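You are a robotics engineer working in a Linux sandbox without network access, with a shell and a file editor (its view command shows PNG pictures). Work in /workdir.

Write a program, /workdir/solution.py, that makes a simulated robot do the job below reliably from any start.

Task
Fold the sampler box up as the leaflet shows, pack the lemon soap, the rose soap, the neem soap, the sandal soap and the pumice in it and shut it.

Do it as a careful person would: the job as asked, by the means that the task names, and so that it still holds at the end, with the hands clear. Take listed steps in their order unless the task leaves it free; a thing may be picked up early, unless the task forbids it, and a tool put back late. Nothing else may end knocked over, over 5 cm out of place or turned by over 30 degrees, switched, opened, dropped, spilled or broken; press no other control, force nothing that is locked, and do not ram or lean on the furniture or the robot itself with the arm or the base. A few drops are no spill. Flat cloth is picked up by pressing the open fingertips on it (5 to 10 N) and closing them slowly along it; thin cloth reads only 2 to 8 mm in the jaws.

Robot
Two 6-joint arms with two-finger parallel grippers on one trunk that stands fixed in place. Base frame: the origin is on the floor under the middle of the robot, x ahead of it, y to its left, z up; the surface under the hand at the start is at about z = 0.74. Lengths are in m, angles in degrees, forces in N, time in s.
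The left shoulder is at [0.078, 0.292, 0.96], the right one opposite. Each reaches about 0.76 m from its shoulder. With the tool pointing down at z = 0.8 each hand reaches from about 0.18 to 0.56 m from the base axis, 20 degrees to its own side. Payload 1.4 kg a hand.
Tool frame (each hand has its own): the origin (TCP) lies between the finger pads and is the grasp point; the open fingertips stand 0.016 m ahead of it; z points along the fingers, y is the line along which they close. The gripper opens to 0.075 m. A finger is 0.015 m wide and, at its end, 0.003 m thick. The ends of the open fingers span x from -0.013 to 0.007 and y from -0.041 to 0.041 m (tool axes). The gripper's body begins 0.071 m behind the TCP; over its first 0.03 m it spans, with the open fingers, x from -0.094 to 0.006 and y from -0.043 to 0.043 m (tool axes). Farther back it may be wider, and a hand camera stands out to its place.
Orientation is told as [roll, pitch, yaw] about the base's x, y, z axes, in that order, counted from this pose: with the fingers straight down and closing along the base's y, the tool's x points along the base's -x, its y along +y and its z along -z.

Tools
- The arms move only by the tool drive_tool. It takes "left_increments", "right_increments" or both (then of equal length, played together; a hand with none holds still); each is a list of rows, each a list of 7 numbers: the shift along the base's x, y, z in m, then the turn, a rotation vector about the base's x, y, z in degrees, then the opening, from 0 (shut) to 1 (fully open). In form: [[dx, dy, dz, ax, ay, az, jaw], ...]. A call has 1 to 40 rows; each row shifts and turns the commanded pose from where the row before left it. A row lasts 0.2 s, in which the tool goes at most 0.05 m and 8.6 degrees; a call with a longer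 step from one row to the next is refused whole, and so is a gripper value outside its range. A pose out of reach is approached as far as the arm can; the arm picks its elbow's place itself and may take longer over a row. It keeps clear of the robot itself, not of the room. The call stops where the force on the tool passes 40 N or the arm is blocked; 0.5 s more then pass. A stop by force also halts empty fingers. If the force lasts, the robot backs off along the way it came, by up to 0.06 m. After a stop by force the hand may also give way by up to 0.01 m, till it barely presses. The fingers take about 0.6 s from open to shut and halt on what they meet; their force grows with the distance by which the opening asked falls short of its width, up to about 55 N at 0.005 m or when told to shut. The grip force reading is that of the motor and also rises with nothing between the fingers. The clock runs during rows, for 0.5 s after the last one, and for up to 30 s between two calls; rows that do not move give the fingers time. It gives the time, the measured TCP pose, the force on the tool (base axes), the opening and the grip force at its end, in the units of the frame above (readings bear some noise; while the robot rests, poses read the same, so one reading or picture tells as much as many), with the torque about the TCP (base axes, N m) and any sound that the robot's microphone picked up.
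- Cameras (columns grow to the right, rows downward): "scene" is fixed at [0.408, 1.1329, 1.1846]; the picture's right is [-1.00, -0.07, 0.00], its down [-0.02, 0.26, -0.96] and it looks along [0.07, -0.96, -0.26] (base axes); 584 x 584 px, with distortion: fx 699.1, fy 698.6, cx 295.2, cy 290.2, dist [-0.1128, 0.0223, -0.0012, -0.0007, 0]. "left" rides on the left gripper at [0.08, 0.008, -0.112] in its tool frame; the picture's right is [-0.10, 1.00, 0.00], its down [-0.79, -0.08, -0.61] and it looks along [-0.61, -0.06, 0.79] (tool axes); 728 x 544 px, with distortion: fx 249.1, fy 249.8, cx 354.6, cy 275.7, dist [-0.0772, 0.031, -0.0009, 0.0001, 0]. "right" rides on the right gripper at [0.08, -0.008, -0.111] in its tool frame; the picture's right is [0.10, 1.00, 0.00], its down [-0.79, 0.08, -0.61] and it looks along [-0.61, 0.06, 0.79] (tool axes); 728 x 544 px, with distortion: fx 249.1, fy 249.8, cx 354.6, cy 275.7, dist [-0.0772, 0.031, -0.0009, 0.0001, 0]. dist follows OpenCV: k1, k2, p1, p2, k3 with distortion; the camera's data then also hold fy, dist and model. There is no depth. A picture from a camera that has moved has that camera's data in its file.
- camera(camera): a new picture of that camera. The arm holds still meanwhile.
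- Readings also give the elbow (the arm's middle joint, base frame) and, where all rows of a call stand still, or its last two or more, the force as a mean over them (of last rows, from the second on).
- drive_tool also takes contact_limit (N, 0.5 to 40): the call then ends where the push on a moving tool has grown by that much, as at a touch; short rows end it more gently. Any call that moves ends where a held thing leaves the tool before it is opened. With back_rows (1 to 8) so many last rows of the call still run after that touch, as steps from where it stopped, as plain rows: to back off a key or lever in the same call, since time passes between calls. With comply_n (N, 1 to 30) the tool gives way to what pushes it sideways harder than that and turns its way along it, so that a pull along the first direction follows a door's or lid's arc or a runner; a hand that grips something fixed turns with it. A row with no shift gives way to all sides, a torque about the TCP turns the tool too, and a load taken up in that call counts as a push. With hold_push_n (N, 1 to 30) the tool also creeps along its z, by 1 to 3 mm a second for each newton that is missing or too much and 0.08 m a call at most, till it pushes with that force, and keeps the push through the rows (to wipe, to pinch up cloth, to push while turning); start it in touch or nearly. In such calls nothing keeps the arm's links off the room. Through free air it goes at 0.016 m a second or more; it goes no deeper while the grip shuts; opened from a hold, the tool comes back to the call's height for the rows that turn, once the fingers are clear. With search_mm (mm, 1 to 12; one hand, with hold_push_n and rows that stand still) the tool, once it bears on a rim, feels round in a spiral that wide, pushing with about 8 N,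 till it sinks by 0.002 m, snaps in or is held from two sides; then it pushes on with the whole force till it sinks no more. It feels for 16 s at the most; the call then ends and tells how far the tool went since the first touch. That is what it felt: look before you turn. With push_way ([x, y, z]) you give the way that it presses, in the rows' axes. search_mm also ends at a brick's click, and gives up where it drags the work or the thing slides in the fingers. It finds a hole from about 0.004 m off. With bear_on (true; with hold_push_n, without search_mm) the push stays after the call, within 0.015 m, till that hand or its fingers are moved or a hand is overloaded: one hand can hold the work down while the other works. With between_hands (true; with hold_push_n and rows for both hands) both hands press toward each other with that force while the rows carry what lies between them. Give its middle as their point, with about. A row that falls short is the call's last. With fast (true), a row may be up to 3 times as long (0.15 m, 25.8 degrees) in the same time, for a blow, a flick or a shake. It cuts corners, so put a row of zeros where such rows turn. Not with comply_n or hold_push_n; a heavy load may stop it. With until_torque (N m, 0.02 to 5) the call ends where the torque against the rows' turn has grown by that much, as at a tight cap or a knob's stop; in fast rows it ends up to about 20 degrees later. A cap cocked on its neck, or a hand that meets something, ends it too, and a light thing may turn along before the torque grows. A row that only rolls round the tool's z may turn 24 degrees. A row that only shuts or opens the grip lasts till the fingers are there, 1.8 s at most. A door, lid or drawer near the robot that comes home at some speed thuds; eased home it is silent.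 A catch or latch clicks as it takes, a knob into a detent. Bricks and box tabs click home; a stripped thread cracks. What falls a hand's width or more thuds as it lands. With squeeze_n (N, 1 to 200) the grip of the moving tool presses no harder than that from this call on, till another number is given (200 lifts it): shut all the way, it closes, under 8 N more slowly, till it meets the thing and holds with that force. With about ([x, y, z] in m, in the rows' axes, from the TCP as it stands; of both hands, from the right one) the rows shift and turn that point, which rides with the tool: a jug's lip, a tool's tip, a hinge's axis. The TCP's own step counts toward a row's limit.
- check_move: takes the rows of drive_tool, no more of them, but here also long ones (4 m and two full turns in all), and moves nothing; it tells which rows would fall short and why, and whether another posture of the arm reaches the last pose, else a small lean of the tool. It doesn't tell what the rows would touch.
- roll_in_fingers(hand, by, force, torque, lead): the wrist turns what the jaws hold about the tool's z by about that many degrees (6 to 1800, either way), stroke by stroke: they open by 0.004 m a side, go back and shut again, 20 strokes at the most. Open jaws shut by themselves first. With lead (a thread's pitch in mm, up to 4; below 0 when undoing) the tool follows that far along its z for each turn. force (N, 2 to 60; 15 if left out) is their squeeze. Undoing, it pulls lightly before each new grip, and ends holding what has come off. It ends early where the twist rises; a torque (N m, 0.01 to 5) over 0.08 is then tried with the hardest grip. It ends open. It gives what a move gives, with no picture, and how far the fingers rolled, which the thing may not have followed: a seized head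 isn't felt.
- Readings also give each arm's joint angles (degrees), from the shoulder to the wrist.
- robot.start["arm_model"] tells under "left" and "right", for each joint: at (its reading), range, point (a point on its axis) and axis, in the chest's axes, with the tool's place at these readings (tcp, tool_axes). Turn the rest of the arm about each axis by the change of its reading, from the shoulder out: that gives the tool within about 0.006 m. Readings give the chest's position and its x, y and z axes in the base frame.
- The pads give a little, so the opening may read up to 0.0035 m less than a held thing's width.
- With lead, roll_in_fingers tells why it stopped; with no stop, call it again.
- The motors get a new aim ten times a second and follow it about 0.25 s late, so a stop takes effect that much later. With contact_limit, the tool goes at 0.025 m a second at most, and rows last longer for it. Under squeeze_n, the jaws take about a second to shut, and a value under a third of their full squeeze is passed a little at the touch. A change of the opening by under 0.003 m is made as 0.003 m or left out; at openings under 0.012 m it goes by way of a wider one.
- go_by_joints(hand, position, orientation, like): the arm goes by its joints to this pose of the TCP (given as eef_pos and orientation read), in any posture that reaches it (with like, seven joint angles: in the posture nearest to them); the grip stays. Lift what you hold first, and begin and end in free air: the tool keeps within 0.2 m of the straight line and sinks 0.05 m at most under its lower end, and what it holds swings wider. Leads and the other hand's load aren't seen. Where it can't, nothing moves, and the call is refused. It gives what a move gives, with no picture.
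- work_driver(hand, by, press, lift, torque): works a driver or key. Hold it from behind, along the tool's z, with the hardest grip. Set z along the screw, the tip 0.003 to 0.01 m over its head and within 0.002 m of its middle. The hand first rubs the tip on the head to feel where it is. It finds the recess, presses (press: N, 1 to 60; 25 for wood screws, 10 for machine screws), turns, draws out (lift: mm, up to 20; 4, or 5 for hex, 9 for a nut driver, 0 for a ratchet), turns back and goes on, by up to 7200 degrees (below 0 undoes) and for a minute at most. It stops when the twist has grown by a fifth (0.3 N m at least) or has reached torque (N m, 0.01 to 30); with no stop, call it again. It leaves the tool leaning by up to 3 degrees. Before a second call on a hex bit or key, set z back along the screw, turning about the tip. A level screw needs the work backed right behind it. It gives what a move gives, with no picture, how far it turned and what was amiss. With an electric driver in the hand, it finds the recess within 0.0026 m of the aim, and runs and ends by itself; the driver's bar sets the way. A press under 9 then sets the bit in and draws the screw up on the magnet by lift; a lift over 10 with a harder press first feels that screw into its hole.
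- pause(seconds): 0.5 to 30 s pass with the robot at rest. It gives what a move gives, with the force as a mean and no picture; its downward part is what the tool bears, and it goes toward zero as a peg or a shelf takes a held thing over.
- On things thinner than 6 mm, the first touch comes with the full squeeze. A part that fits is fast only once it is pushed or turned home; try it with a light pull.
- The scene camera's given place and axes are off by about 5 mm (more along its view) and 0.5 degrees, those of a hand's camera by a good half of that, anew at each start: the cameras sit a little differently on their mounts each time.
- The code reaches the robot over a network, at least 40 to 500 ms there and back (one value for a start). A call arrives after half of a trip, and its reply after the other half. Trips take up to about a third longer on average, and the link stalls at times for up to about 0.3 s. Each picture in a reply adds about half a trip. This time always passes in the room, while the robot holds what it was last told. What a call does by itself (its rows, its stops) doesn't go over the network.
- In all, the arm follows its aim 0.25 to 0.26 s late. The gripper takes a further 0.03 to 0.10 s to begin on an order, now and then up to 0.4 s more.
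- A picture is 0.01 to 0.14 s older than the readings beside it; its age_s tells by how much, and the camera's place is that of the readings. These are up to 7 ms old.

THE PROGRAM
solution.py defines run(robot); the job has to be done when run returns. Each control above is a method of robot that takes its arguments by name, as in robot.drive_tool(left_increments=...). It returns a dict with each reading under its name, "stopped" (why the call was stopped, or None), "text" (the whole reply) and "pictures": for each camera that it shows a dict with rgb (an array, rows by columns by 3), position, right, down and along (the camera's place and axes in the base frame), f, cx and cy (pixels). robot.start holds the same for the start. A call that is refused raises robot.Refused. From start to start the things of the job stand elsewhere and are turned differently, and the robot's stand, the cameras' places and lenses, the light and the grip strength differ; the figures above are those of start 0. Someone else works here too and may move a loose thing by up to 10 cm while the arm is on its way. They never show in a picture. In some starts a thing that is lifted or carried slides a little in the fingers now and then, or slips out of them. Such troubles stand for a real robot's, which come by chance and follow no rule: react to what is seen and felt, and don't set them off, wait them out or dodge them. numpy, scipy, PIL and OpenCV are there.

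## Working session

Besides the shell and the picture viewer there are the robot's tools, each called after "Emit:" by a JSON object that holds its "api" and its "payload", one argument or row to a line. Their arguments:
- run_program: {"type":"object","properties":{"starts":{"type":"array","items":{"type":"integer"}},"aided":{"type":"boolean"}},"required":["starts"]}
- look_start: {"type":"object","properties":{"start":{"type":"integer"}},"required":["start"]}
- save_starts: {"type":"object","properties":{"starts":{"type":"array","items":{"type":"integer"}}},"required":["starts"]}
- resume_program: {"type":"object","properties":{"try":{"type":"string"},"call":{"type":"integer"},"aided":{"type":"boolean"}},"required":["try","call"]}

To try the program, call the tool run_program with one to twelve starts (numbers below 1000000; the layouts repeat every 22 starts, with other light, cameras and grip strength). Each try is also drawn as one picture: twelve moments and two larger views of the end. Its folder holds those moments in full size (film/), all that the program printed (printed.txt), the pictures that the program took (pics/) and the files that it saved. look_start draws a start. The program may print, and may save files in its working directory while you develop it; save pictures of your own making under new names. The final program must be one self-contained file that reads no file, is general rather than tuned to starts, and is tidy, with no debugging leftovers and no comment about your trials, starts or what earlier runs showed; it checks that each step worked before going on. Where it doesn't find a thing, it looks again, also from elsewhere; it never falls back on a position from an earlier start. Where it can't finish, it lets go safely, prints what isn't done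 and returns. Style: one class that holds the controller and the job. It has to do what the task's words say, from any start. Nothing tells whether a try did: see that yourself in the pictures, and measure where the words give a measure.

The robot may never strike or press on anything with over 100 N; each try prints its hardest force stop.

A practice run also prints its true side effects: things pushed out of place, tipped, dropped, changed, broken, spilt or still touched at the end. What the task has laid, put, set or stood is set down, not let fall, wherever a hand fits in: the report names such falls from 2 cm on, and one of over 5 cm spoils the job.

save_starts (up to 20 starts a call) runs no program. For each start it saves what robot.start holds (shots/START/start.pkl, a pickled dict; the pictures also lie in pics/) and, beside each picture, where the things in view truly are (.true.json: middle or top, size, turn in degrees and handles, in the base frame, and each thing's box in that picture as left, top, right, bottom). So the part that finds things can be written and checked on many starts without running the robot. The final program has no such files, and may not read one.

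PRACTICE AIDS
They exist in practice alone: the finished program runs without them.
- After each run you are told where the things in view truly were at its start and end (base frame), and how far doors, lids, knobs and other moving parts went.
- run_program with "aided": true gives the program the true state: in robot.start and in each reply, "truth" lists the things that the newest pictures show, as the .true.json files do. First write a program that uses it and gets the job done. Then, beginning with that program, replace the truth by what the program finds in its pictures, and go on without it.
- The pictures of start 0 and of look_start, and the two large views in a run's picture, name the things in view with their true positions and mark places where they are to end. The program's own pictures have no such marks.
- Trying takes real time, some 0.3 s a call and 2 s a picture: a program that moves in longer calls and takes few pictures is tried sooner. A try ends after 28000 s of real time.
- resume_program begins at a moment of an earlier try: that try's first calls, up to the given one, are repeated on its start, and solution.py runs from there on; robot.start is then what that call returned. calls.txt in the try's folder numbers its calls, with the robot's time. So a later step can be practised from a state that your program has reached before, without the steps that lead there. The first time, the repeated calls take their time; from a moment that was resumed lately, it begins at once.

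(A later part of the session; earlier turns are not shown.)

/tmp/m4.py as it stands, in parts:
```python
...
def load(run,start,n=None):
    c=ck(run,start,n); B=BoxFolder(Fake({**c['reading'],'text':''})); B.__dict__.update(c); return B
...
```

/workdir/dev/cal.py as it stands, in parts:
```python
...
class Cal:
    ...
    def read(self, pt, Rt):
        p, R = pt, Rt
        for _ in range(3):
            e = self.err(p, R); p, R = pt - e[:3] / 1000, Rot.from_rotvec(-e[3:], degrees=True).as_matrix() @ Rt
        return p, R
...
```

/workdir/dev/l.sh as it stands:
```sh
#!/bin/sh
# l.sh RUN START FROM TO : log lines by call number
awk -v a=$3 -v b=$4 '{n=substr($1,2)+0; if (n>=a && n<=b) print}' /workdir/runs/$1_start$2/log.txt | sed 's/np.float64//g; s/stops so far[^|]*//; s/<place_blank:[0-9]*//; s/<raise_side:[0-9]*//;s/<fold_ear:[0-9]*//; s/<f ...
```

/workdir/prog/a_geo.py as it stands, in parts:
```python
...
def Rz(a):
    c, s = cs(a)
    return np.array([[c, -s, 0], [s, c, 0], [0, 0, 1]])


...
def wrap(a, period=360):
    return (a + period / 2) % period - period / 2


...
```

Emit:
{"api": "run_program", "payload": {
  "starts": [18,19,20,47,44,24,33,43],
  "aided": true
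}}

```text
start 18: the program ran to its end; ended at 823 s after 441 calls; force stops 0; side effects: none; picture: runs/106_start18/film.png
truly, at the start (base frame, m): sampler box middle [0.294, -0.065, 0.741], turned -106.0 degrees; lemon soap middle [0.54, 0.086, 0.749], turned -39.0 degrees; sampler box inside top [0.296, -0.065, 0.743], turned -106.0 degrees; rose soap middle [0.567, -0.248, 0.749], turned 110.0 degrees; neem soap middle [0.333, 0.188, 0.749], turned -40.0 degrees; sandal soap middle [0.249, -0.272, 0.749], turned -139.0 degrees; pumice middle [0.524, 0.184, 0.749], turned 78.0 degrees; sampler box right back ear middle [0.351, -0.191, 0.741], turned to 0.0 degrees (shut 90.0, open 0.0); sampler box back wall middle [0.38, -0.089, 0.741], turned to -0.0 degrees (shut 90.0, open 0.0); sampler box right side middle [0.266, -0.167, 0.741], turned to -0.0 degrees (shut 90.0, open 0.0); sampler box right lid wing middle [0.439, -0.204, 0.741], turned to 0.0 degrees (shut 90.0, open 0.0); sampler box lid middle [0.461, -0.111, 0.741], turned to -0.0 degrees (shut 90.0, open 0.0); sampler box right front ear middle [0.179, -0.143, 0.741], turned to -0.0 degrees (shut 90.0, open 0.0); sampler box left back ear middle [0.408, 0.013, 0.741], turned to 0.0 degrees (shut 90.0, open 0.0); sampler box lid flap middle [0.538, -0.133, 0.741], turned to 0.0 degrees (shut 90.0, open 0.0); sampler box front wall middle [0.208, -0.041, 0.741], turned to -0.0 degrees (shut 90.0, open 0.0)
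truly, at the end (base frame, m): red tray middle [0.302, -0.53, 0.754], turned -90.0 degrees; bristle head middle [0.465, -0.475, 0.758], turned -90.0 degrees; sampler box right side middle [0.36, -0.165, 0.766], turned to 90.1 degrees (shut 90.0, open 0.0); sampler box right lid wing middle [0.364, -0.157, 0.773], turned to 100.1 degrees (shut 90.0, open 0.0); sampler box left side middle [0.359, -0.002, 0.766], turned to 90.0 degrees (shut 90.0, open 0.0); sampler box left lid wing middle [0.363, -0.009, 0.773], turned to 99.7 degrees (shut 90.0, open 0.0); drain grid middle [0.535, -0.395, 0.748], turned -90.0 degrees; sampler box wall top middle [0.298, -0.084, 0.791], turned to 82.1 degrees (shut 90.0, open 0.0); drip dish middle [0.475, -0.58, 0.756], turned -90.0 degrees; sampler box lid flap middle [0.306, -0.084, 0.771], turned to 87.3 degrees (shut 90.0, open 0.0); sampler box inner wall middle [0.302, -0.084, 0.767], turned to 97.0 degrees (shut 90.0, open 0.0); sampler box front wall middle [0.295, -0.084, 0.766], turned to 89.5 degrees (shut 90.0, open 0.0); sampler box lid middle [0.367, -0.083, 0.791], turned to 92.3 degrees (shut 90.0, open 0.0); soap chamber middle [0.555, -0.49, 0.759], turned -90.0 degrees; sampler box back wall middle [0.425, -0.083, 0.766], turned to 87.4 degrees (shut 90.0, open 0.0); push cap middle [0.565, -0.575, 0.75], turned -90.0 degrees
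truly, parts that move: sampler box right back ear turns from 90 (shut) to 0 (open) degrees: 0 at the start, -41.3 to 153.9 on the way, 89.4 at the end; sampler box back wall turns from 90 (shut) to 0 (open) degrees: -0 at the start, -1.9 to 90.5 on the way, 87.4 at the end; sampler box right side turns from 90 (shut) to 0 (open) degrees: -0 at the start, -0 to 149.9 on the way, 90.1 at the end; sampler box right lid wing turns from 90 (shut) to 0 (open) degrees: 0 at the start, -0.5 to 172 on the way, 100.1 at the end; sampler box lid turns from 90 (shut) to 0 (open) degrees: -0 at the start, -0 to 92.3 on the way, 92.3 at the end; sampler box right front ear turns from 90 (shut) to 0 (open) degrees: -0 at the start, -41.4 to 151.4 on the way, 89.6 at the end; sampler box left back ear turns from 90 (shut) to 0 (open) degrees: 0 at the start, -54.2 to 154.5 on the way, 89.4 at the end; sampler box lid flap turns from 90 (shut) to 0 (open) degrees: 0 at the start, 0 to 101.6 on the way, 87.3 at the end
Trouble while trying to make room: a hand could not reach its place

start 19: the program ran to its end; ended at 759 s after 415 calls; force stops 0; side effects: none; picture: runs/106_start19/film.png
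truly, at the start (base frame, m): sampler box middle [0.396, 0.035, 0.741], turned -104.0 degrees; lemon soap middle [0.503, 0.334, 0.749], turned 13.0 degrees; sampler box inside top [0.398, 0.034, 0.743], turned -104.0 degrees; rose soap middle [0.383, -0.178, 0.749], turned -13.0 degrees; neem soap middle [0.607, 0.293, 0.749], turned -144.0 degrees; sandal soap middle [0.485, -0.22, 0.749], turned -87.0 degrees; pumice middle [0.376, 0.251, 0.749], turned -40.0 degrees; sampler box right side middle [0.37, -0.068, 0.741], turned to -0.0 degrees (shut 90.0, open 0.0); sampler box right front ear middle [0.282, -0.045, 0.741], turned to -0.0 degrees (shut 90.0, open 0.0); sampler box right back ear middle [0.456, -0.09, 0.741], turned to 0.0 degrees (shut 90.0, open 0.0); sampler box front wall middle [0.31, 0.057, 0.741], turned to -0.0 degrees (shut 90.0, open 0.0); sampler box wall top middle [0.283, 0.064, 0.741], turned to -0.0 degrees (shut 90.0, open 0.0); sampler box inner wall middle [0.256, 0.071, 0.741], turned to -0.0 degrees (shut 90.0, open 0.0); sampler box back wall middle [0.483, 0.013, 0.741], turned to -0.0 degrees (shut 90.0, open 0.0); sampler box right lid wing middle [0.543, -0.101, 0.741], turned to 0.0 degrees (shut 90.0, open 0.0); sampler box left side middle [0.423, 0.138, 0.741], turned to -0.0 degrees (shut 90.0, open 0.0)
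truly, at the end (base frame, m): sampler box middle [0.348, 0.035, 0.741], turned -93.0 degrees; rose soap middle [0.371, -0.009, 0.752], turned -4.0 degrees; neem soap middle [0.322, 0.007, 0.752], turned -96.0 degrees; sandal soap middle [0.374, 0.034, 0.752], turned -4.0 degrees; pumice middle [0.326, 0.069, 0.752], turned -94.0 degrees; red tray middle [0.352, -0.38, 0.754], turned -90.0 degrees; sampler box left side middle [0.353, 0.117, 0.766], turned to 89.7 degrees (shut 90.0, open 0.0); sampler box right side middle [0.343, -0.046, 0.766], turned to 90.0 degrees (shut 90.0, open 0.0); sampler box left lid wing middle [0.356, 0.109, 0.773], turned to 99.9 degrees (shut 90.0, open 0.0); sampler box right lid wing middle [0.348, -0.038, 0.773], turned to 100.3 degrees (shut 90.0, open 0.0); bristle head middle [0.515, -0.325, 0.758], turned -90.0 degrees; sampler box left back ear middle [0.412, 0.086, 0.766], turned to 89.4 degrees (shut 90.0, open 0.0); sampler box wall top middle [0.286, 0.039, 0.791], turned to 80.6 degrees (shut 90.0, open 0.0); sampler box lid flap middle [0.295, 0.039, 0.77], turned to 87.1 degrees (shut 90.0, open 0.0); sampler box front wall middle [0.283, 0.039, 0.766], turned to 89.5 degrees (shut 90.0, open 0.0); sampler box inner wall middle [0.29, 0.039, 0.767], turned to 98.5 degrees (shut 90.0, open 0.0)
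truly, parts that move: sampler box right side turns from 90 (shut) to 0 (open) degrees: -0 at the start, -0 to 153.6 on the way, 90 at the end; sampler box right front ear turns from 90 (shut) to 0 (open) degrees: -0 at the start, -54.9 to 151.3 on the way, 89.6 at the end; sampler box right back ear turns from 90 (shut) to 0 (open) degrees: 0 at the start, -54.8 to 154.6 on the way, 89.4 at the end; sampler box front wall turns from 90 (shut) to 0 (open) degrees: -0 at the start, -0 to 90.2 on the way, 89.5 at the end; sampler box wall top turns from 90 (shut) to 0 (open) degrees: -0 at the start, -0 to 98 on the way, 80.6 at the end; sampler box inner wall turns from 90 (shut) to 0 (open) degrees: -0 at the start, -0 to 109 on the way, 98.5 at the end; sampler box back wall turns from 90 (shut) to 0 (open) degrees: -0 at the start, -0.8 to 90.5 on the way, 87.5 at the end; sampler box right lid wing turns from 90 (shut) to 0 (open) degrees: 0 at the start, 0 to 172 on the way, 100.3 at the end

start 20: the program ran to its end; ended at 756 s after 419 calls; force stops 0; side effects: none; picture: runs/106_start20/film.png
truly, at the start (base frame, m): sampler box middle [0.349, -0.086, 0.741], turned -91.0 degrees; lemon soap middle [0.315, 0.197, 0.749], turned 10.0 degrees; sampler box inside top [0.35, -0.086, 0.743], turned -91.0 degrees; rose soap middle [0.394, -0.285, 0.749], turned 177.0 degrees; neem soap middle [0.589, 0.128, 0.749], turned 51.0 degrees; sandal soap middle [0.283, -0.295, 0.749], turned -59.0 degrees; pumice middle [0.36, 0.101, 0.749], turned -167.0 degrees; sampler box right side middle [0.347, -0.192, 0.741], turned to -0.0 degrees (shut 90.0, open 0.0); sampler box left front ear middle [0.26, 0.022, 0.741], turned to -0.0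 degrees (shut 90.0, open 0.0); sampler box left side middle [0.35, 0.021, 0.741], turned to -0.0 degrees (shut 90.0, open 0.0); sampler box right front ear middle [0.257, -0.19, 0.741], turned to -0.0 degrees (shut 90.0, open 0.0); sampler box right back ear middle [0.436, -0.193, 0.741], turned to 0.0 degrees (shut 90.0, open 0.0); sampler box front wall middle [0.259, -0.084, 0.741], turned to -0.0 degrees (shut 90.0, open 0.0); sampler box back wall middle [0.438, -0.087, 0.741], turned to -0.0 degrees (shut 90.0, open 0.0); sampler box wall top middle [0.232, -0.084, 0.741], turned to -0.0 degrees (shut 90.0, open 0.0); sampler box inner wall middle [0.204, -0.083, 0.741], turned to 0.0 degrees (shut 90.0, open 0.0)
truly, at the end (base frame, m): sampler box middle [0.354, -0.086, 0.741], turned -89.0 degrees; red tray middle [0.302, -0.53, 0.754], turned -90.0 degrees; bristle head middle [0.465, -0.475, 0.758], turned -90.0 degrees; sampler box left side middle [0.353, -0.004, 0.766], turned to 90.0 degrees (shut 90.0, open 0.0); sampler box right side middle [0.355, -0.167, 0.766], turned to 90.5 degrees (shut 90.0, open 0.0); sampler box left lid wing middle [0.357, -0.012, 0.772], turned to 99.7 degrees (shut 90.0, open 0.0); sampler box right lid wing middle [0.359, -0.16, 0.772], turned to 99.6 degrees (shut 90.0, open 0.0); sampler box right front ear middle [0.293, -0.138, 0.766], turned to 89.6 degrees (shut 90.0, open 0.0); drain grid middle [0.535, -0.395, 0.748], turned -90.0 degrees; sampler box left back ear middle [0.415, -0.031, 0.766], turned to 89.4 degrees (shut 90.0, open 0.0); drip dish middle [0.475, -0.58, 0.756], turned -90.0 degrees; sampler box wall top middle [0.292, -0.086, 0.791], turned to 79.7 degrees (shut 90.0, open 0.0); sampler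 box lid flap middle [0.301, -0.086, 0.77], turned to 86.9 degrees (shut 90.0, open 0.0); sampler box inner wall middle [0.296, -0.086, 0.768], turned to 99.4 degrees (shut 90.0, open 0.0); sampler box front wall middle [0.289, -0.086, 0.766], turned to 89.5 degrees (shut 90.0, open 0.0); sampler box lid middle [0.361, -0.086, 0.79], turned to 92.8 degrees (shut 90.0, open 0.0)
truly, parts that move: sampler box right side turns from 90 (shut) to 0 (open) degrees: -0 at the start, -0 to 155.7 on the way, 90.5 at the end; sampler box left front ear turns from 90 (shut) to 0 (open) degrees: -0 at the start, -52.5 to 151.9 on the way, 89.6 at the end; sampler box left side turns from 90 (shut) to 0 (open) degrees: -0 at the start, -0 to 152.9 on the way, 90 at the end; sampler box right front ear turns from 90 (shut) to 0 (open) degrees: -0 at the start, -62.1 to 154.7 on the way, 89.6 at the end; sampler box right back ear turns from 90 (shut) to 0 (open) degrees: 0 at the start, -58.9 to 153 on the way, 89.5 at the end; sampler box front wall turns from 90 (shut) to 0 (open) degrees: -0 at the start, -0 to 90.5 on the way, 89.5 at the end; sampler box back wall turns from 90 (shut) to 0 (open) degrees: -0 at the start, -1.7 to 90.5 on the way, 87.5 at the end; sampler box wall top turns from 90 (shut) to 0 (open) degrees: -0 at the start, -0.3 to 97.9 on the way, 79.7 at the end

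start 47: the program ran to its end; ended at 911 s after 440 calls; force stops 0; side effects: none; picture: runs/106_start47/film.png
truly, at the start (base frame, m): sampler box middle [0.401, -0.044, 0.741], turned -90.0 degrees; lemon soap middle [0.463, 0.152, 0.749], turned -16.0 degrees; sampler box inside top [0.403, -0.044, 0.743], turned -90.0 degrees; rose soap middle [0.42, -0.282, 0.749], turned 156.0 degrees; neem soap middle [0.366, 0.163, 0.749], turned -94.0 degrees; sandal soap middle [0.687, -0.238, 0.749], turned 126.0 degrees; pumice middle [0.628, 0.173, 0.749], turned -98.0 degrees; sampler box right side middle [0.402, -0.15, 0.741], turned to -0.0 degrees (shut 90.0, open 0.0); sampler box right front ear middle [0.311, -0.151, 0.741], turned to -0.0 degrees (shut 90.0, open 0.0); sampler box right back ear middle [0.49, -0.15, 0.741], turned to 0.0 degrees (shut 90.0, open 0.0); sampler box front wall middle [0.312, -0.045, 0.741], turned to -0.0 degrees (shut 90.0, open 0.0); sampler box wall top middle [0.284, -0.045, 0.741], turned to -0.0 degrees (shut 90.0, open 0.0); sampler box back wall middle [0.49, -0.044, 0.741], turned to -0.0 degrees (shut 90.0, open 0.0); sampler box inner wall middle [0.257, -0.045, 0.741], turned to -0.0 degrees (shut 90.0, open 0.0); sampler box right lid wing middle [0.578, -0.139, 0.741], turned to 0.0 degrees (shut 90.0, open 0.0); sampler box lid middle [0.574, -0.043, 0.741], turned to -0.0 degrees (shut 90.0, open 0.0)
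truly, at the end (base frame, m): sampler box left side middle [0.352, 0.047, 0.766], turned to 90.0 degrees (shut 90.0, open 0.0); sampler box left lid wing middle [0.357, 0.04, 0.773], turned to 99.9 degrees (shut 90.0, open 0.0); sampler box right side middle [0.351, -0.115, 0.766], turned to 90.7 degrees (shut 90.0, open 0.0); sampler box right lid wing middle [0.356, -0.108, 0.773], turned to 99.9 degrees (shut 90.0, open 0.0); red tray middle [0.402, -0.53, 0.754], turned -90.0 degrees; sampler box left back ear middle [0.414, 0.019, 0.766], turned to 89.4 degrees (shut 90.0, open 0.0); sampler box wall top middle [0.29, -0.034, 0.791], turned to 83.2 degrees (shut 90.0, open 0.0); sampler box lid flap middle [0.299, -0.034, 0.771], turned to 87.2 degrees (shut 90.0, open 0.0); sampler box front wall middle [0.287, -0.034, 0.766], turned to 89.4 degrees (shut 90.0, open 0.0); sampler box inner wall middle [0.294, -0.034, 0.767], turned to 95.9 degrees (shut 90.0, open 0.0); sampler box lid middle [0.359, -0.034, 0.791], turned to 92.4 degrees (shut 90.0, open 0.0); sampler box back wall middle [0.418, -0.035, 0.766], turned to 87.4 degrees (shut 90.0, open 0.0); bristle head middle [0.565, -0.475, 0.758], turned -90.0 degrees; drain grid middle [0.635, -0.395, 0.748], turned -90.0 degrees; drip dish middle [0.575, -0.58, 0.756], turned -90.0 degrees; soap chamber middle [0.655, -0.49, 0.759], turned -90.0 degrees
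truly, parts that move: sampler box right side turns from 90 (shut) to 0 (open) degrees: -0 at the start, -0 to 155.6 on the way, 90.7 at the end; sampler box right front ear turns from 90 (shut) to 0 (open) degrees: -0 at the start, -61.9 to 152.5 on the way, 89.6 at the end; sampler box right back ear turns from 90 (shut) to 0 (open) degrees: 0 at the start, -58.3 to 153.2 on the way, 89.5 at the end; sampler box front wall turns from 90 (shut) to 0 (open) degrees: -0 at the start, -0.1 to 90.2 on the way, 89.4 at the end; sampler box wall top turns from 90 (shut) to 0 (open) degrees: -0 at the start, -0.3 to 97.8 on the way, 83.2 at the end; sampler box back wall turns from 90 (shut) to 0 (open) degrees: -0 at the start, -0.8 to 90.5 on the way, 87.4 at the end; sampler box inner wall turns from 90 (shut) to 0 (open) degrees: -0 at the start, -0.1 to 110.6 on the way, 95.9 at the end; sampler box right lid wing turns from 90 (shut) to 0 (open) degrees: 0 at the start, -0.1 to 172 on the way, 99.9 at the end

start 44: the program ran to its end; ended at 808 s after 433 calls; force stops 0; side effects: none; picture: runs/106_start44/film.png
truly, at the start (base frame, m): sampler box middle [0.43, -0.001, 0.741], turned -89.0 degrees; lemon soap middle [0.334, 0.197, 0.749], turned 147.0 degrees; sampler box inside top [0.432, -0.001, 0.743], turned -89.0 degrees; rose soap middle [0.461, -0.211, 0.749], turned -100.0 degrees; neem soap middle [0.627, 0.235, 0.749], turned 140.0 degrees; sandal soap middle [0.368, -0.192, 0.749], turned -151.0 degrees; pumice middle [0.493, 0.192, 0.749], turned -55.0 degrees; sampler box right front ear middle [0.341, -0.108, 0.741], turned to -0.0 degrees (shut 90.0, open 0.0); sampler box right side middle [0.431, -0.107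, 0.741], turned to -0.0 degrees (shut 90.0, open 0.0); sampler box wall top middle [0.313, -0.002, 0.741], turned to -0.0 degrees (shut 90.0, open 0.0); sampler box inner wall middle [0.285, -0.002, 0.741], turned to -0.0 degrees (shut 90.0, open 0.0); sampler box front wall middle [0.341, -0.002, 0.741], turned to -0.0 degrees (shut 90.0, open 0.0); sampler box right back ear middle [0.52, -0.106, 0.741], turned to 0.0 degrees (shut 90.0, open 0.0); sampler box left front ear middle [0.339, 0.104, 0.741], turned to -0.0 degrees (shut 90.0, open 0.0); sampler box back wall middle [0.519, 0.0, 0.741], turned to -0.0 degrees (shut 90.0, open 0.0); sampler box left side middle [0.429, 0.105, 0.741], turned to -0.0 degrees (shut 90.0, open 0.0)
truly, at the end (base frame, m): sampler box middle [0.351, 0.003, 0.741], turned -100.0 degrees; neem soap middle [0.323, -0.026, 0.752], turned 80.0 degrees; sandal soap middle [0.378, 0.001, 0.752], turned 171.0 degrees; pumice middle [0.334, 0.038, 0.752], turned -99.0 degrees; sampler box right side middle [0.338, -0.078, 0.766], turned to 89.2 degrees (shut 90.0, open 0.0); sampler box right lid wing middle [0.343, -0.07, 0.773], turned to 99.6 degrees (shut 90.0, open 0.0); red tray middle [0.402, -0.43, 0.754], turned -90.0 degrees; sampler box left side middle [0.365, 0.083, 0.766], turned to 91.0 degrees (shut 90.0, open 0.0); sampler box left lid wing middle [0.368, 0.075, 0.773], turned to 99.6 degrees (shut 90.0, open 0.0); sampler box right back ear middle [0.403, -0.061, 0.766], turned to 89.4 degrees (shut 90.0, open 0.0); sampler box wall top middle [0.291, 0.013, 0.791], turned to 82.9 degrees (shut 90.0, open 0.0); sampler box lid middle [0.358, 0.002, 0.791], turned to 92.4 degrees (shut 90.0, open 0.0); sampler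 box front wall middle [0.287, 0.014, 0.766], turned to 89.4 degrees (shut 90.0, open 0.0); sampler box lid flap middle [0.299, 0.012, 0.771], turned to 87.2 degrees (shut 90.0, open 0.0); sampler box inner wall middle [0.294, 0.013, 0.767], turned to 96.2 degrees (shut 90.0, open 0.0); sampler box left back ear middle [0.421, 0.046, 0.765], turned to 89.5 degrees (shut 90.0, open 0.0)
truly, parts that move: sampler box right front ear turns from 90 (shut) to 0 (open) degrees: -0 at the start, -59.2 to 151.4 on the way, 89.6 at the end; sampler box right side turns from 90 (shut) to 0 (open) degrees: -0 at the start, -0 to 154.9 on the way, 89.2 at the end; sampler box wall top turns from 90 (shut) to 0 (open) degrees: -0 at the start, -2.3 to 98.2 on the way, 82.9 at the end; sampler box inner wall turns from 90 (shut) to 0 (open) degrees: -0 at the start, -1.8 to 108.2 on the way, 96.2 at the end; sampler box front wall turns from 90 (shut) to 0 (open) degrees: -0 at the start, -0 to 90.5 on the way, 89.4 at the end; sampler box right back ear turns from 90 (shut) to 0 (open) degrees: 0 at the start, -57.7 to 153.5 on the way, 89.4 at the end; sampler box left front ear turns from 90 (shut) to 0 (open) degrees: -0 at the start, -55 to 151.8 on the way, 89.6 at the end; sampler box back wall turns from 90 (shut) to 0 (open) degrees: -0 at the start, -0.8 to 90.5 on the way, 87.4 at the end

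start 24: the program ran to its end; ended at 989 s after 521 calls; force stops 0; side effects: none; picture: runs/106_start24/film.png
truly, at the start (base frame, m): sampler box middle [0.464, -0.067, 0.741], turned 84.0 degrees; lemon soap middle [0.292, 0.175, 0.749], turned -82.0 degrees; sampler box inside top [0.462, -0.067, 0.743], turned 84.0 degrees; rose soap middle [0.388, -0.307, 0.749], turned 58.0 degrees; neem soap middle [0.218, 0.152, 0.749], turned 132.0 degrees; sandal soap middle [0.287, -0.242, 0.749], turned -108.0 degrees; pumice middle [0.385, 0.175, 0.749], turned 57.0 degrees; sampler box right lid wing middle [0.299, 0.047, 0.741], turned to 0.0 degrees (shut 90.0, open 0.0); sampler box right back ear middle [0.388, 0.048, 0.741], turned to 0.0 degrees (shut 90.0, open 0.0); sampler box lid middle [0.292, -0.048, 0.741], turned to -0.0 degrees (shut 90.0, open 0.0); sampler box back wall middle [0.375, -0.057, 0.741], turned to -0.0 degrees (shut 90.0, open 0.0); sampler box right side middle [0.476, 0.038, 0.741], turned to -0.0 degrees (shut 90.0, open 0.0); sampler box left lid wing middle [0.278, -0.142, 0.741], turned to 0.0 degrees (shut 90.0, open 0.0); sampler box lid flap middle [0.213, -0.039, 0.741], turned to 0.0 degrees (shut 90.0, open 0.0); sampler box left back ear middle [0.364, -0.163, 0.741], turned to 0.0 degrees (shut 90.0, open 0.0); sampler box left side middle [0.452, -0.173, 0.741], turned to -0.0 degrees (shut 90.0, open 0.0)
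truly, at the end (base frame, m): red tray middle [0.302, -0.53, 0.754], turned -90.0 degrees; sampler box right side middle [0.343, -0.148, 0.766], turned to 89.3 degrees (shut 90.0, open 0.0); sampler box right lid wing middle [0.347, -0.141, 0.772], turned to 99.8 degrees (shut 90.0, open 0.0); sampler box left side middle [0.341, 0.015, 0.766], turned to 90.3 degrees (shut 90.0, open 0.0); bristle head middle [0.465, -0.475, 0.758], turned -90.0 degrees; sampler box left lid wing middle [0.345, 0.007, 0.772], turned to 100.0 degrees (shut 90.0, open 0.0); drain grid middle [0.535, -0.395, 0.748], turned -90.0 degrees; sampler box wall top middle [0.281, -0.067, 0.791], turned to 81.4 degrees (shut 90.0, open 0.0); sampler box lid flap middle [0.289, -0.067, 0.77], turned to 86.8 degrees (shut 90.0, open 0.0); sampler box lid middle [0.349, -0.067, 0.79], turned to 92.8 degrees (shut 90.0, open 0.0); sampler box inner wall middle [0.284, -0.067, 0.767], turned to 97.7 degrees (shut 90.0, open 0.0); sampler box front wall middle [0.277, -0.068, 0.766], turned to 89.5 degrees (shut 90.0, open 0.0); drip dish middle [0.475, -0.58, 0.756], turned -90.0 degrees; soap chamber middle [0.555, -0.49, 0.759], turned -90.0 degrees; sampler box back wall middle [0.408, -0.066, 0.766], turned to 87.5 degrees (shut 90.0, open 0.0)
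truly, parts that move: sampler box right lid wing turns from 90 (shut) to 0 (open) degrees: 0 at the start, -0.3 to 172 on the way, 99.8 at the end; sampler box right back ear turns from 90 (shut) to 0 (open) degrees: 0 at the start, -56.7 to 155.8 on the way, 89.4 at the end; sampler box lid turns from 90 (shut) to 0 (open) degrees: -0 at the start, -0.1 to 92.8 on the way, 92.8 at the end; sampler box back wall turns from 90 (shut) to 0 (open) degrees: -0 at the start, -0.8 to 90.6 on the way, 87.5 at the end; sampler box right side turns from 90 (shut) to 0 (open) degrees: -0 at the start, -0 to 155.4 on the way, 89.3 at the end; sampler box left lid wing turns from 90 (shut) to 0 (open) degrees: 0 at the start, -0.1 to 172 on the way, 100 at the end; sampler box lid flap turns from 90 (shut) to 0 (open) degrees: 0 at the start, -0.9 to 101.4 on the way, 86.8 at the end; sampler box left back ear turns from 90 (shut) to 0 (open) degrees: 0 at the start, -57.6 to 155 on the way, 89.5 at the end

start 33: the program ran to its end; ended at 1000 s after 499 calls; force stops 0; side effects: none; picture: runs/106_start33/film.png
truly, at the start (base frame, m): sampler box middle [0.367, -0.115, 0.741], turned 95.0 degrees; lemon soap middle [0.282, 0.071, 0.749], turned -44.0 degrees; sampler box inside top [0.366, -0.115, 0.743], turned 95.0 degrees; rose soap middle [0.293, -0.31, 0.749], turned 9.0 degrees; neem soap middle [0.266, 0.172, 0.749], turned 139.0 degrees; sandal soap middle [0.22, -0.306, 0.749], turned 170.0 degrees; pumice middle [0.379, 0.141, 0.749], turned -151.0 degrees; sampler box left back ear middle [0.288, -0.228, 0.741], turned to 0.0 degrees (shut 90.0, open 0.0); sampler box left side middle [0.377, -0.221, 0.741], turned to -0.0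 degrees (shut 90.0, open 0.0); sampler box right side middle [0.358, -0.009, 0.741], turned to -0.0 degrees (shut 90.0, open 0.0); sampler box back wall middle [0.278, -0.123, 0.741], turned to -0.0 degrees (shut 90.0, open 0.0); sampler box left lid wing middle [0.2, -0.226, 0.741], turned to 0.0 degrees (shut 90.0, open 0.0); sampler box right back ear middle [0.269, -0.017, 0.741], turned to 0.0 degrees (shut 90.0, open 0.0); sampler box left front ear middle [0.467, -0.212, 0.741], turned to -0.0 degrees (shut 90.0, open 0.0); sampler box lid middle [0.195, -0.131, 0.741], turned to -0.0 degrees (shut 90.0, open 0.0); sampler box right front ear middle [0.448, -0.001, 0.741], turned to -0.0 degrees (shut 90.0, open 0.0)
truly, at the end (base frame, m): red tray middle [0.302, -0.53, 0.754], turned -90.0 degrees; sampler box left side middle [0.327, 0.017, 0.766], turned to 90.1 degrees (shut 90.0, open 0.0); sampler box right side middle [0.332, -0.146, 0.766], turned to 90.1 degrees (shut 90.0, open 0.0); sampler box left lid wing middle [0.332, 0.01, 0.773], turned to 100.0 degrees (shut 90.0, open 0.0); sampler box right lid wing middle [0.336, -0.138, 0.773], turned to 99.7 degrees (shut 90.0, open 0.0); bristle head middle [0.465, -0.475, 0.758], turned -90.0 degrees; sampler box left back ear middle [0.39, -0.009, 0.766], turned to 89.4 degrees (shut 90.0, open 0.0); drain grid middle [0.535, -0.395, 0.748], turned -90.0 degrees; sampler box wall top middle [0.268, -0.066, 0.791], turned to 83.2 degrees (shut 90.0, open 0.0); sampler box lid flap middle [0.277, -0.066, 0.771], turned to 87.4 degrees (shut 90.0, open 0.0); sampler box lid middle [0.337, -0.064, 0.791], turned to 92.1 degrees (shut 90.0, open 0.0); sampler box inner wall middle [0.272, -0.066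, 0.767], turned to 95.9 degrees (shut 90.0, open 0.0); sampler box front wall middle [0.265, -0.066, 0.766], turned to 89.4 degrees (shut 90.0, open 0.0); drip dish middle [0.475, -0.58, 0.756], turned -90.0 degrees; soap chamber middle [0.555, -0.49, 0.759], turned -90.0 degrees; sampler box back wall middle [0.396, -0.062, 0.766], turned to 87.4 degrees (shut 90.0, open 0.0)
truly, parts that move: sampler box left back ear turns from 90 (shut) to 0 (open) degrees: 0 at the start, -57.2 to 150.8 on the way, 89.4 at the end; sampler box left side turns from 90 (shut) to 0 (open) degrees: -0 at the start, -0 to 155.6 on the way, 90.1 at the end; sampler box right side turns from 90 (shut) to 0 (open) degrees: -0 at the start, -0 to 156.2 on the way, 90.1 at the end; sampler box back wall turns from 90 (shut) to 0 (open) degrees: -0 at the start, -0.8 to 90.5 on the way, 87.4 at the end; sampler box left lid wing turns from 90 (shut) to 0 (open) degrees: 0 at the start, 0 to 172 on the way, 100 at the end; sampler box right back ear turns from 90 (shut) to 0 (open) degrees: 0 at the start, -59.4 to 154 on the way, 89.4 at the end; sampler box left front ear turns from 90 (shut) to 0 (open) degrees: -0 at the start, -61.9 to 153.3 on the way, 89.6 at the end; sampler box lid turns from 90 (shut) to 0 (open) degrees: -0 at the start, -0 to 92.1 on the way, 92.1 at the end

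start 43: the program ran to its end; ended at 943 s after 472 calls; force stops 0; side effects: none; picture: runs/106_start43/film.png
truly, at the start (base frame, m): sampler box middle [0.466, -0.124, 0.741], turned -121.0 degrees; lemon soap middle [0.419, 0.082, 0.749], turned 40.0 degrees; sampler box inside top [0.467, -0.125, 0.743], turned -121.0 degrees; rose soap middle [0.522, -0.41, 0.749], turned 44.0 degrees; neem soap middle [0.542, 0.071, 0.749], turned 70.0 degrees; sandal soap middle [0.424, -0.34, 0.749], turned -32.0 degrees; pumice middle [0.62, 0.054, 0.749], turned 37.0 degrees; sampler box right side middle [0.411, -0.215, 0.741], turned to -0.0 degrees (shut 90.0, open 0.0); sampler box right front ear middle [0.334, -0.168, 0.741], turned to -0.0 degrees (shut 90.0, open 0.0); sampler box right back ear middle [0.487, -0.261, 0.741], turned to 0.0 degrees (shut 90.0, open 0.0); sampler box right lid wing middle [0.567, -0.297, 0.741], turned to 0.0 degrees (shut 90.0, open 0.0); sampler box front wall middle [0.389, -0.078, 0.741], turned to -0.0 degrees (shut 90.0, open 0.0); sampler box back wall middle [0.542, -0.17, 0.741], turned to -0.0 degrees (shut 90.0, open 0.0); sampler box wall top middle [0.366, -0.063, 0.741], turned to -0.0 degrees (shut 90.0, open 0.0); sampler box inner wall middle [0.342, -0.049, 0.741], turned to -0.0 degrees (shut 90.0, open 0.0); sampler box lid middle [0.614, -0.214, 0.741], turned to -0.0 degrees (shut 90.0, open 0.0)
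truly, at the end (base frame, m): sampler box middle [0.38, -0.032, 0.741], turned -88.0 degrees; sampler box left side middle [0.377, 0.049, 0.766], turned to 89.8 degrees (shut 90.0, open 0.0); sampler box left lid wing middle [0.382, 0.042, 0.774], turned to 99.5 degrees (shut 90.0, open 0.0); sampler box right side middle [0.382, -0.113, 0.766], turned to 91.5 degrees (shut 90.0, open 0.0); sampler box right lid wing middle [0.386, -0.106, 0.774], turned to 99.6 degrees (shut 90.0, open 0.0); sampler box wall top middle [0.318, -0.034, 0.791], turned to 80.6 degrees (shut 90.0, open 0.0); sampler box left back ear middle [0.44, 0.023, 0.766], turned to 89.4 degrees (shut 90.0, open 0.0); sampler box lid flap middle [0.327, -0.034, 0.773], turned to 88.0 degrees (shut 90.0, open 0.0); sampler box front wall middle [0.315, -0.035, 0.766], turned to 89.5 degrees (shut 90.0, open 0.0); sampler box inner wall middle [0.322, -0.034, 0.767], turned to 98.5 degrees (shut 90.0, open 0.0); sampler box lid middle [0.387, -0.032, 0.792], turned to 91.4 degrees (shut 90.0, open 0.0); red tray middle [0.452, -0.58, 0.754], turned -90.0 degrees; sampler box back wall middle [0.446, -0.03, 0.766], turned to 87.4 degrees (shut 90.0, open 0.0); bristle head middle [0.615, -0.525, 0.758], turned -90.0 degrees; drain grid middle [0.685, -0.445, 0.748], turned -90.0 degrees
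truly, parts that move: sampler box right side turns from 90 (shut) to 0 (open) degrees: -0 at the start, -0 to 153.6 on the way, 91.5 at the end; sampler box right front ear turns from 90 (shut) to 0 (open) degrees: -0 at the start, -54.9 to 155.9 on the way, 89.6 at the end; sampler box right back ear turns from 90 (shut) to 0 (open) degrees: 0 at the start, -54.9 to 153.6 on the way, 89.5 at the end; sampler box right lid wing turns from 90 (shut) to 0 (open) degrees: 0 at the start, 0 to 172 on the way, 99.6 at the end; sampler box front wall turns from 90 (shut) to 0 (open) degrees: -0 at the start, -0 to 90 on the way, 89.5 at the end; sampler box back wall turns from 90 (shut) to 0 (open) degrees: -0 at the start, -0.7 to 90.5 on the way, 87.4 at the end; sampler box wall top turns from 90 (shut) to 0 (open) degrees: -0 at the start, -0 to 97.6 on the way, 80.6 at the end; sampler box inner wall turns from 90 (shut) to 0 (open) degrees: -0 at the start, -0 to 111.1 on the way, 98.5 at the end
Trouble while trying to make room: the fingers missed the lemon soap
```

```bash
cd /workdir && cat > dev/sum.sh <<'E'
#!/bin/bash
for d in /workdir/runs/$1_start*; do echo "-- ${d##*start}: $(grep "=====" $d/log.txt | sed 's/.*===== //; s/ \[.*//' | uniq -c | awk '$1>1' | tr -s ' ' | tr '\n' ';')"; grep "TROUBLE\|END\|leant\|thud" $d/log.txt | cut -c1-190; done
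E
chmod +x dev/sum.sh; dev/sum.sh 106
python3 - <<'E'
exec(open('/workdir/dev/off.py').read())
import glob,pickle
for d in sorted(glob.glob('/workdir/runs/10[16]_start*')):
    cks=sorted(glob.glob(d+'/ck/*.pkl'),key=lambda f:int(f.split('/')[-1][:-4]))
    c=pickle.load(open(cks[-2],'rb')); tb=c['tb']; h=wrap(tb['yaw']+90); o=np.array(tb['centre'])*1000
    print(d.split('/')[-1], len(c['packed']), [tuple(int(x) for x in np.round(Rz(-h)@(np.array(t['centre'])*1000-o))) for t in c['ts'].values()])
E
```

```text
-- 18:  2 make room; 5 pack the soaps and the pumice;
#29 t40 TROUBLE RuntimeError('a hand could not reach its place')
#441 t823 END [360,-83,0 e+6,+6,-0.3] B87~ L92~ P87(56) wl100 wr100
-- 19:  5 pack the soaps and the pumice;
#415 t759 END [348,35,-3 e-1,-3,-0.2] B88~ L93~(89) P87(53) wl100 wr100
-- 20:  5 pack the soaps and the pumice;
#419 t756 END [354,-86,1 e-5,-0,-0.7] B88~ L93~(89) P87~(55) wl100 wr100
-- 24:  4 make room; 5 pack the soaps and the pumice;
#521 t989 END [342,-67,1 e-1,+2,-0.3] B88~ L93(89) P87(56) wl100 wr100
-- 33:  4 make room; 5 pack the soaps and the pumice;
#499 t999 END [330,-64,2 e-0,-1,-0.4] B87~ L92(89) P87(52) wl100 wr100
-- 43:  5 make room; 5 pack the soaps and the pumice;
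#32 t50 TROUBLE RuntimeError('the fingers missed the lemon soap')
#472 t943 END [380,-32,2 e+3,-6,-0.4] B87~(91) L91 P88(52) wl100 wr100
-- 44:  6 pack the soaps and the pumice;
#433 t808 END [351,3,-10 e-5,+8,+0.7] B87~ L92(89) P87(51) wl100 wr100
-- 47:  6 pack the soaps and the pumice;
#440 t910 END [352,-34,0 e+1,-7,-0.9] B87~(91) L92(88) P87(51) wl100 wr100
101_start10 5 [(25, 45, 11), (28, -42, 11), (25, 0, 11), (-24, 31, 11), (-24, -31, 11)]
101_start12 5 [(28, 45, 11), (-28, -28, 11), (26, -42, 11), (28, 2, 11), (-25, 32, 11)]
101_start16 5 [(30, 43, 11), (24, -45, 11), (23, -2, 11), (-20, -29, 11), (-26, 31, 11)]
101_start17 5 [(29, 44, 11), (22, -43, 11), (-25, 32, 11), (28, 0, 11), (-23, -29, 19)]
101_start21 5 [(28, 43, 11), (-28, 30, 11), (26, -43, 11), (-24, -31, 11), (27, 0, 11)]
101_start23 5 [(28, 44, 11), (27, 1, 11), (30, -42, 11), (-27, 33, 11), (-24, -31, 11)]
101_start25 0 [(53, 203, 7), (25, -232, 7), (-44, 211, 7), (205, -223, 7), (217, 230, 7)]
101_start27 5 [(28, 44, 11), (26, -46, 11), (26, -1, 11), (-20, -34, 11), (-22, 29, 11)]
106_start18 5 [(28, 43, 11), (-28, -30, 11), (28, -43, 11), (-25, 32, 11), (29, 1, 11)]
106_start19 5 [(27, 44, 11), (25, -43, 11), (-25, -31, 11), (25, 1, 11), (-24, 31, 11)]
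106_start20 5 [(26, -2, 11), (27, 42, 11), (-21, -34, 11), (28, -44, 11), (-25, 27, 11)]
106_start24 5 [(-26, 30, 11), (25, 41, 11), (23, -2, 11), (29, -45, 11), (-27, -34, 11)]
106_start33 5 [(25, 43, 11), (28, -43, 11), (-28, 32, 11), (27, 1, 11), (-24, -34, 11)]
106_start43 5 [(25, 45, 11), (28, -44, 11), (27, -1, 11), (-26, 33, 11), (-24, -33, 11)]
106_start44 5 [(26, 40, 11), (25, -42, 11), (-24, -33, 11), (25, 1, 11), (-24, 30, 11)]
106_start47 5 [(28, 41, 11), (-24, 30, 11), (28, -45, 11), (-26, -31, 11), (30, -1, 11)]
```

View /workdir/runs/106_start43/film.png

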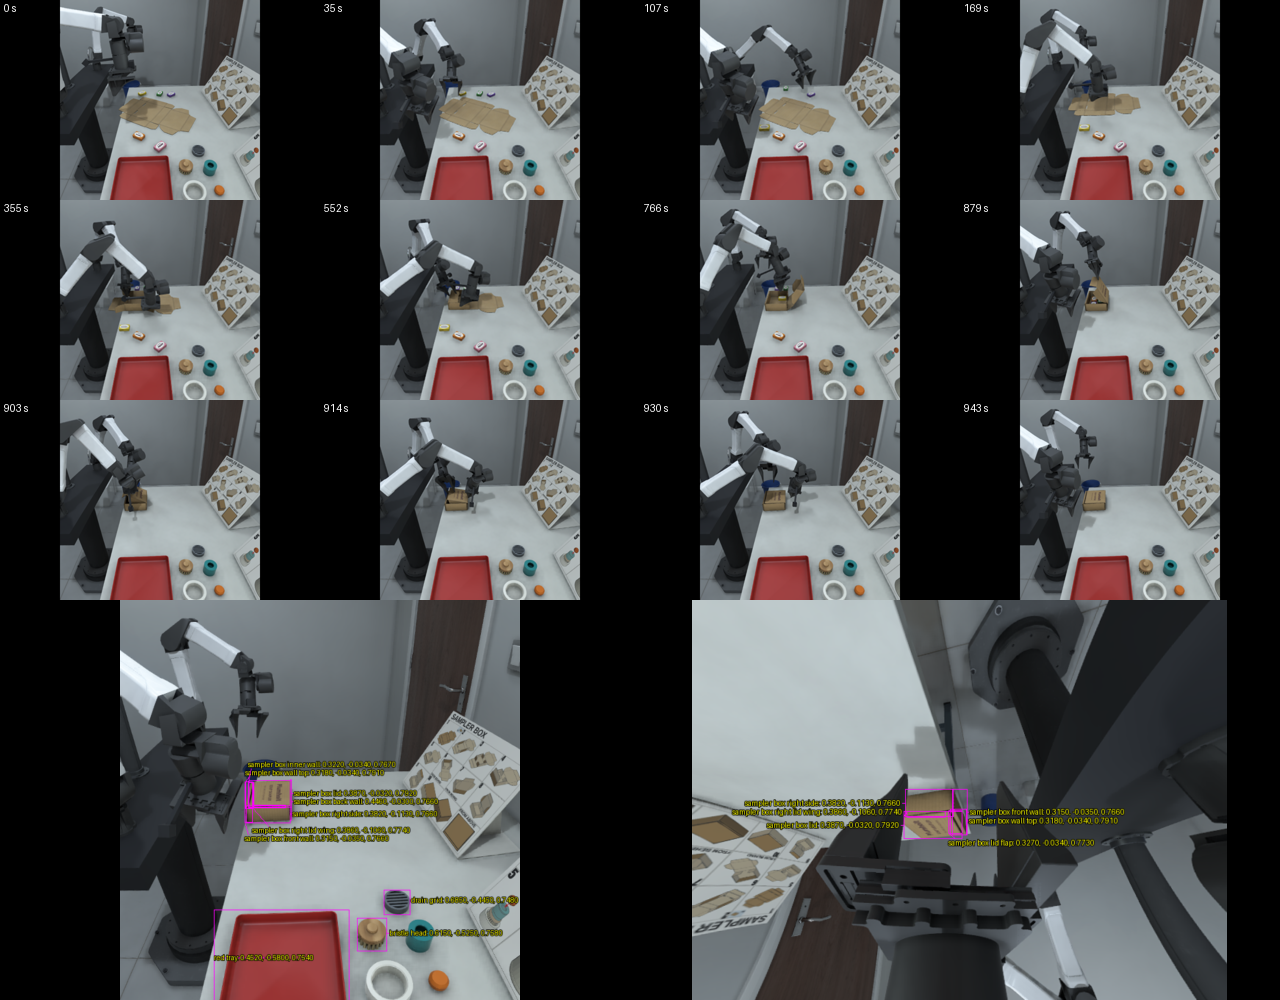

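```bash
cd /workdir && W=170 X='park' dev/l.sh 106 18 22 34; echo; W=170 X='park' dev/l.sh 106 43 26 36; echo;  W=170 X='park' dev/l.sh 101 16 50 62
```

```text
#22 survey:11 LOOK left ok 154/156 s3 0.1s [294,-65,-16 e+10,+9,+0.1]
#23 survey:10 l@17,37,113 w75.1 F2,-1,-1 [294,-65,-16] 
#24 survey:11 LOOK left ok 201/210 s2 0.1s [294,-65,-16 e+9,+9,+0.1]
#25 survey:10 l@32,48,70 w75.1 F1,-1,-0 [294,-65,-16] 
#26 survey:11 LOOK left ok 215/231 s2 0.4s [294,-65,-16 e+9,+9,+0.1]
#27 survey:12 LOOK scene ok 120/129 s0 0.1s [294,-65,-16 e+9,+9,+0.0]
#27 MAP near 169 left 256 y -75.0 [358, 398, 378] ['sandal soap'] 5
#27 ===== make room [294,-65,-16 e+9,+9,+0.0]
#29 slide_soap:19<shift_soap:5 r@-3,-255,119 w75.1 F1,-0,0 [294,-65,-16] !right hand out of reach, approached as far as the arm can: row 11 (row 11: the arm would meet th
#29 TROUBLE RuntimeError('a hand could not reach its place')
#30 inspect:4 r@0,-32,110 w75.1 F1,0,0 [294,-65,-16] 
#31 inspect:5 LOOK right ok 250/274 s0 0.1s [294,-65,-16 e+9,+8,-0.3]
#31 ===== make room [294,-65,-16 e+9,+8,-0.3]
#32 slide_soap:19<shift_soap:5 r@32,-202,91 w75.1 F-1,-0,-0 [294,-65,-16] 
#33 slide_soap:20<shift_soap:5 SPOT sandal soap box 165/175 m0.91 [ 257. -263.] 40 h18 true [ 249. -272.    9.] 41  [294,-65,-16 e+9,+7,-0.3]
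#34 slide_soap:24<shift_soap:5 r@33,-201,87 w0.0 g38 F1,-0,-0 [294,-65,-16] 

#26 survey:11 LOOK left ok 178/198 s2 0.4s [466,-124,-31 e-0,-4,-0.0]
#27 survey:12 LOOK scene ok 184/184 s0 0.1s [466,-124,-31 e-0,-4,-0.0]
#27 MAP near 312 left 195 y -35.0 [385, (414.34099963211395), (412.34099963211395)] ['lemon soap', 'neem soap', 'pumice'] 5
#27 ===== make room [466,-124,-31 e-0,-4,-0.0]
#28 pick:5<shift_soap:9 l@-147,145,65 w75.0 F-1,-1,-0 [466,-124,-31] 
#29 pick:6<shift_soap:9 SPOT lemon soap box 117/119 m0.91 [419.  77.] 40 h18 true [419.  82.   9.] 40  [466,-124,-31 e-0,-4,-0.0]
#30 pick:13<shift_soap:9 l@-146,149,27 w50.5 F-1,0,1 [466,-124,-31] 
#31 pick:14<shift_soap:9 l@-147,151,5 w50.5 F0,-1,0 [466,-124,-31] 
#32 pick:15<shift_soap:9 l@-147,151,4 w0.0 F1,-1,-0 [466,-124,-31] 
#32 TROUBLE RuntimeError('the fingers missed the lemon soap')
#33 unpinch:3<let_go:10 l@-149,142,57 w12.0 F1,0,-1 [466,-124,-31] 
#35 inspect:4 r@-1,-29,107 w75.0 F-1,-1,-0 [466,-124,-31] 
#36 inspect:5 LOOK right ok 234/250 s2 0.1s [466,-124,-31 e+1,-5,-0.3]
#36 ===== make room [466,-124,-31 e+1,-5,-0.3]

#50 put:17<shift_soap:10 SPOT neem soap box 123/123 m0.92 [423. 134.] -1 h18 true [418. 130.   9.] 0  [447,-135,13 e+4,+5,+0.0]
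#50 ===== make room [447,-135,13 e+4,+5,+0.0]
#51 pick:5<shift_soap:9 l@119,189,63 w74.9 F-2,1,-0 [447,-135,13] 
#52 pick:6<shift_soap:9 SPOT lemon soap box 132/133 m0.92 [538.  81.] 4 h18 true [535.  78.   9.] 6  [447,-135,13 e+4,+5,+0.0]
#53 pick:13<shift_soap:9 l@128,188,26 w50.4 F-1,1,-0 [447,-135,13] 
#54 pick:14<shift_soap:9 l@132,186,5 w50.4 F-3,1,-0 [447,-135,13] 
#55 pick:15<shift_soap:9 l@132,186,4 w33.5 F-0,-1,0 [447,-135,13] 
#56 pick:19<shift_soap:9 l@132,186,37 w20.2 F-1,1,-1 [447,-135,13] !stopped in row 2 (left hand): the held thing left the tool; the commanded pose is now the measured one
#56 TROUBLE RuntimeError('stopped in row 2 (left hand): the held thing left the tool; the commanded pose is now the measured one')
#57 unpinch:3<let_go:10 l@121,188,89 w32.8 F-0,-0,-0 [447,-135,13] 
#59 inspect:4 r@-1,-29,108 w74.9 F1,1,-0 [447,-135,13] 
#60 inspect:5 LOOK right ok 234/240 s1 0.1s [447,-135,13 e+4,+5,-0.2]
#60 ===== make room [447,-135,13 e+4,+5,-0.2]
#61 seek:3<find_soaps:3 SPOT lemon soap box 189/189 m0.92 [541.  83.] 1 h18 true [534.  76.   9.] 5  [447,-135,13 e+4,+5,-0.0]
```

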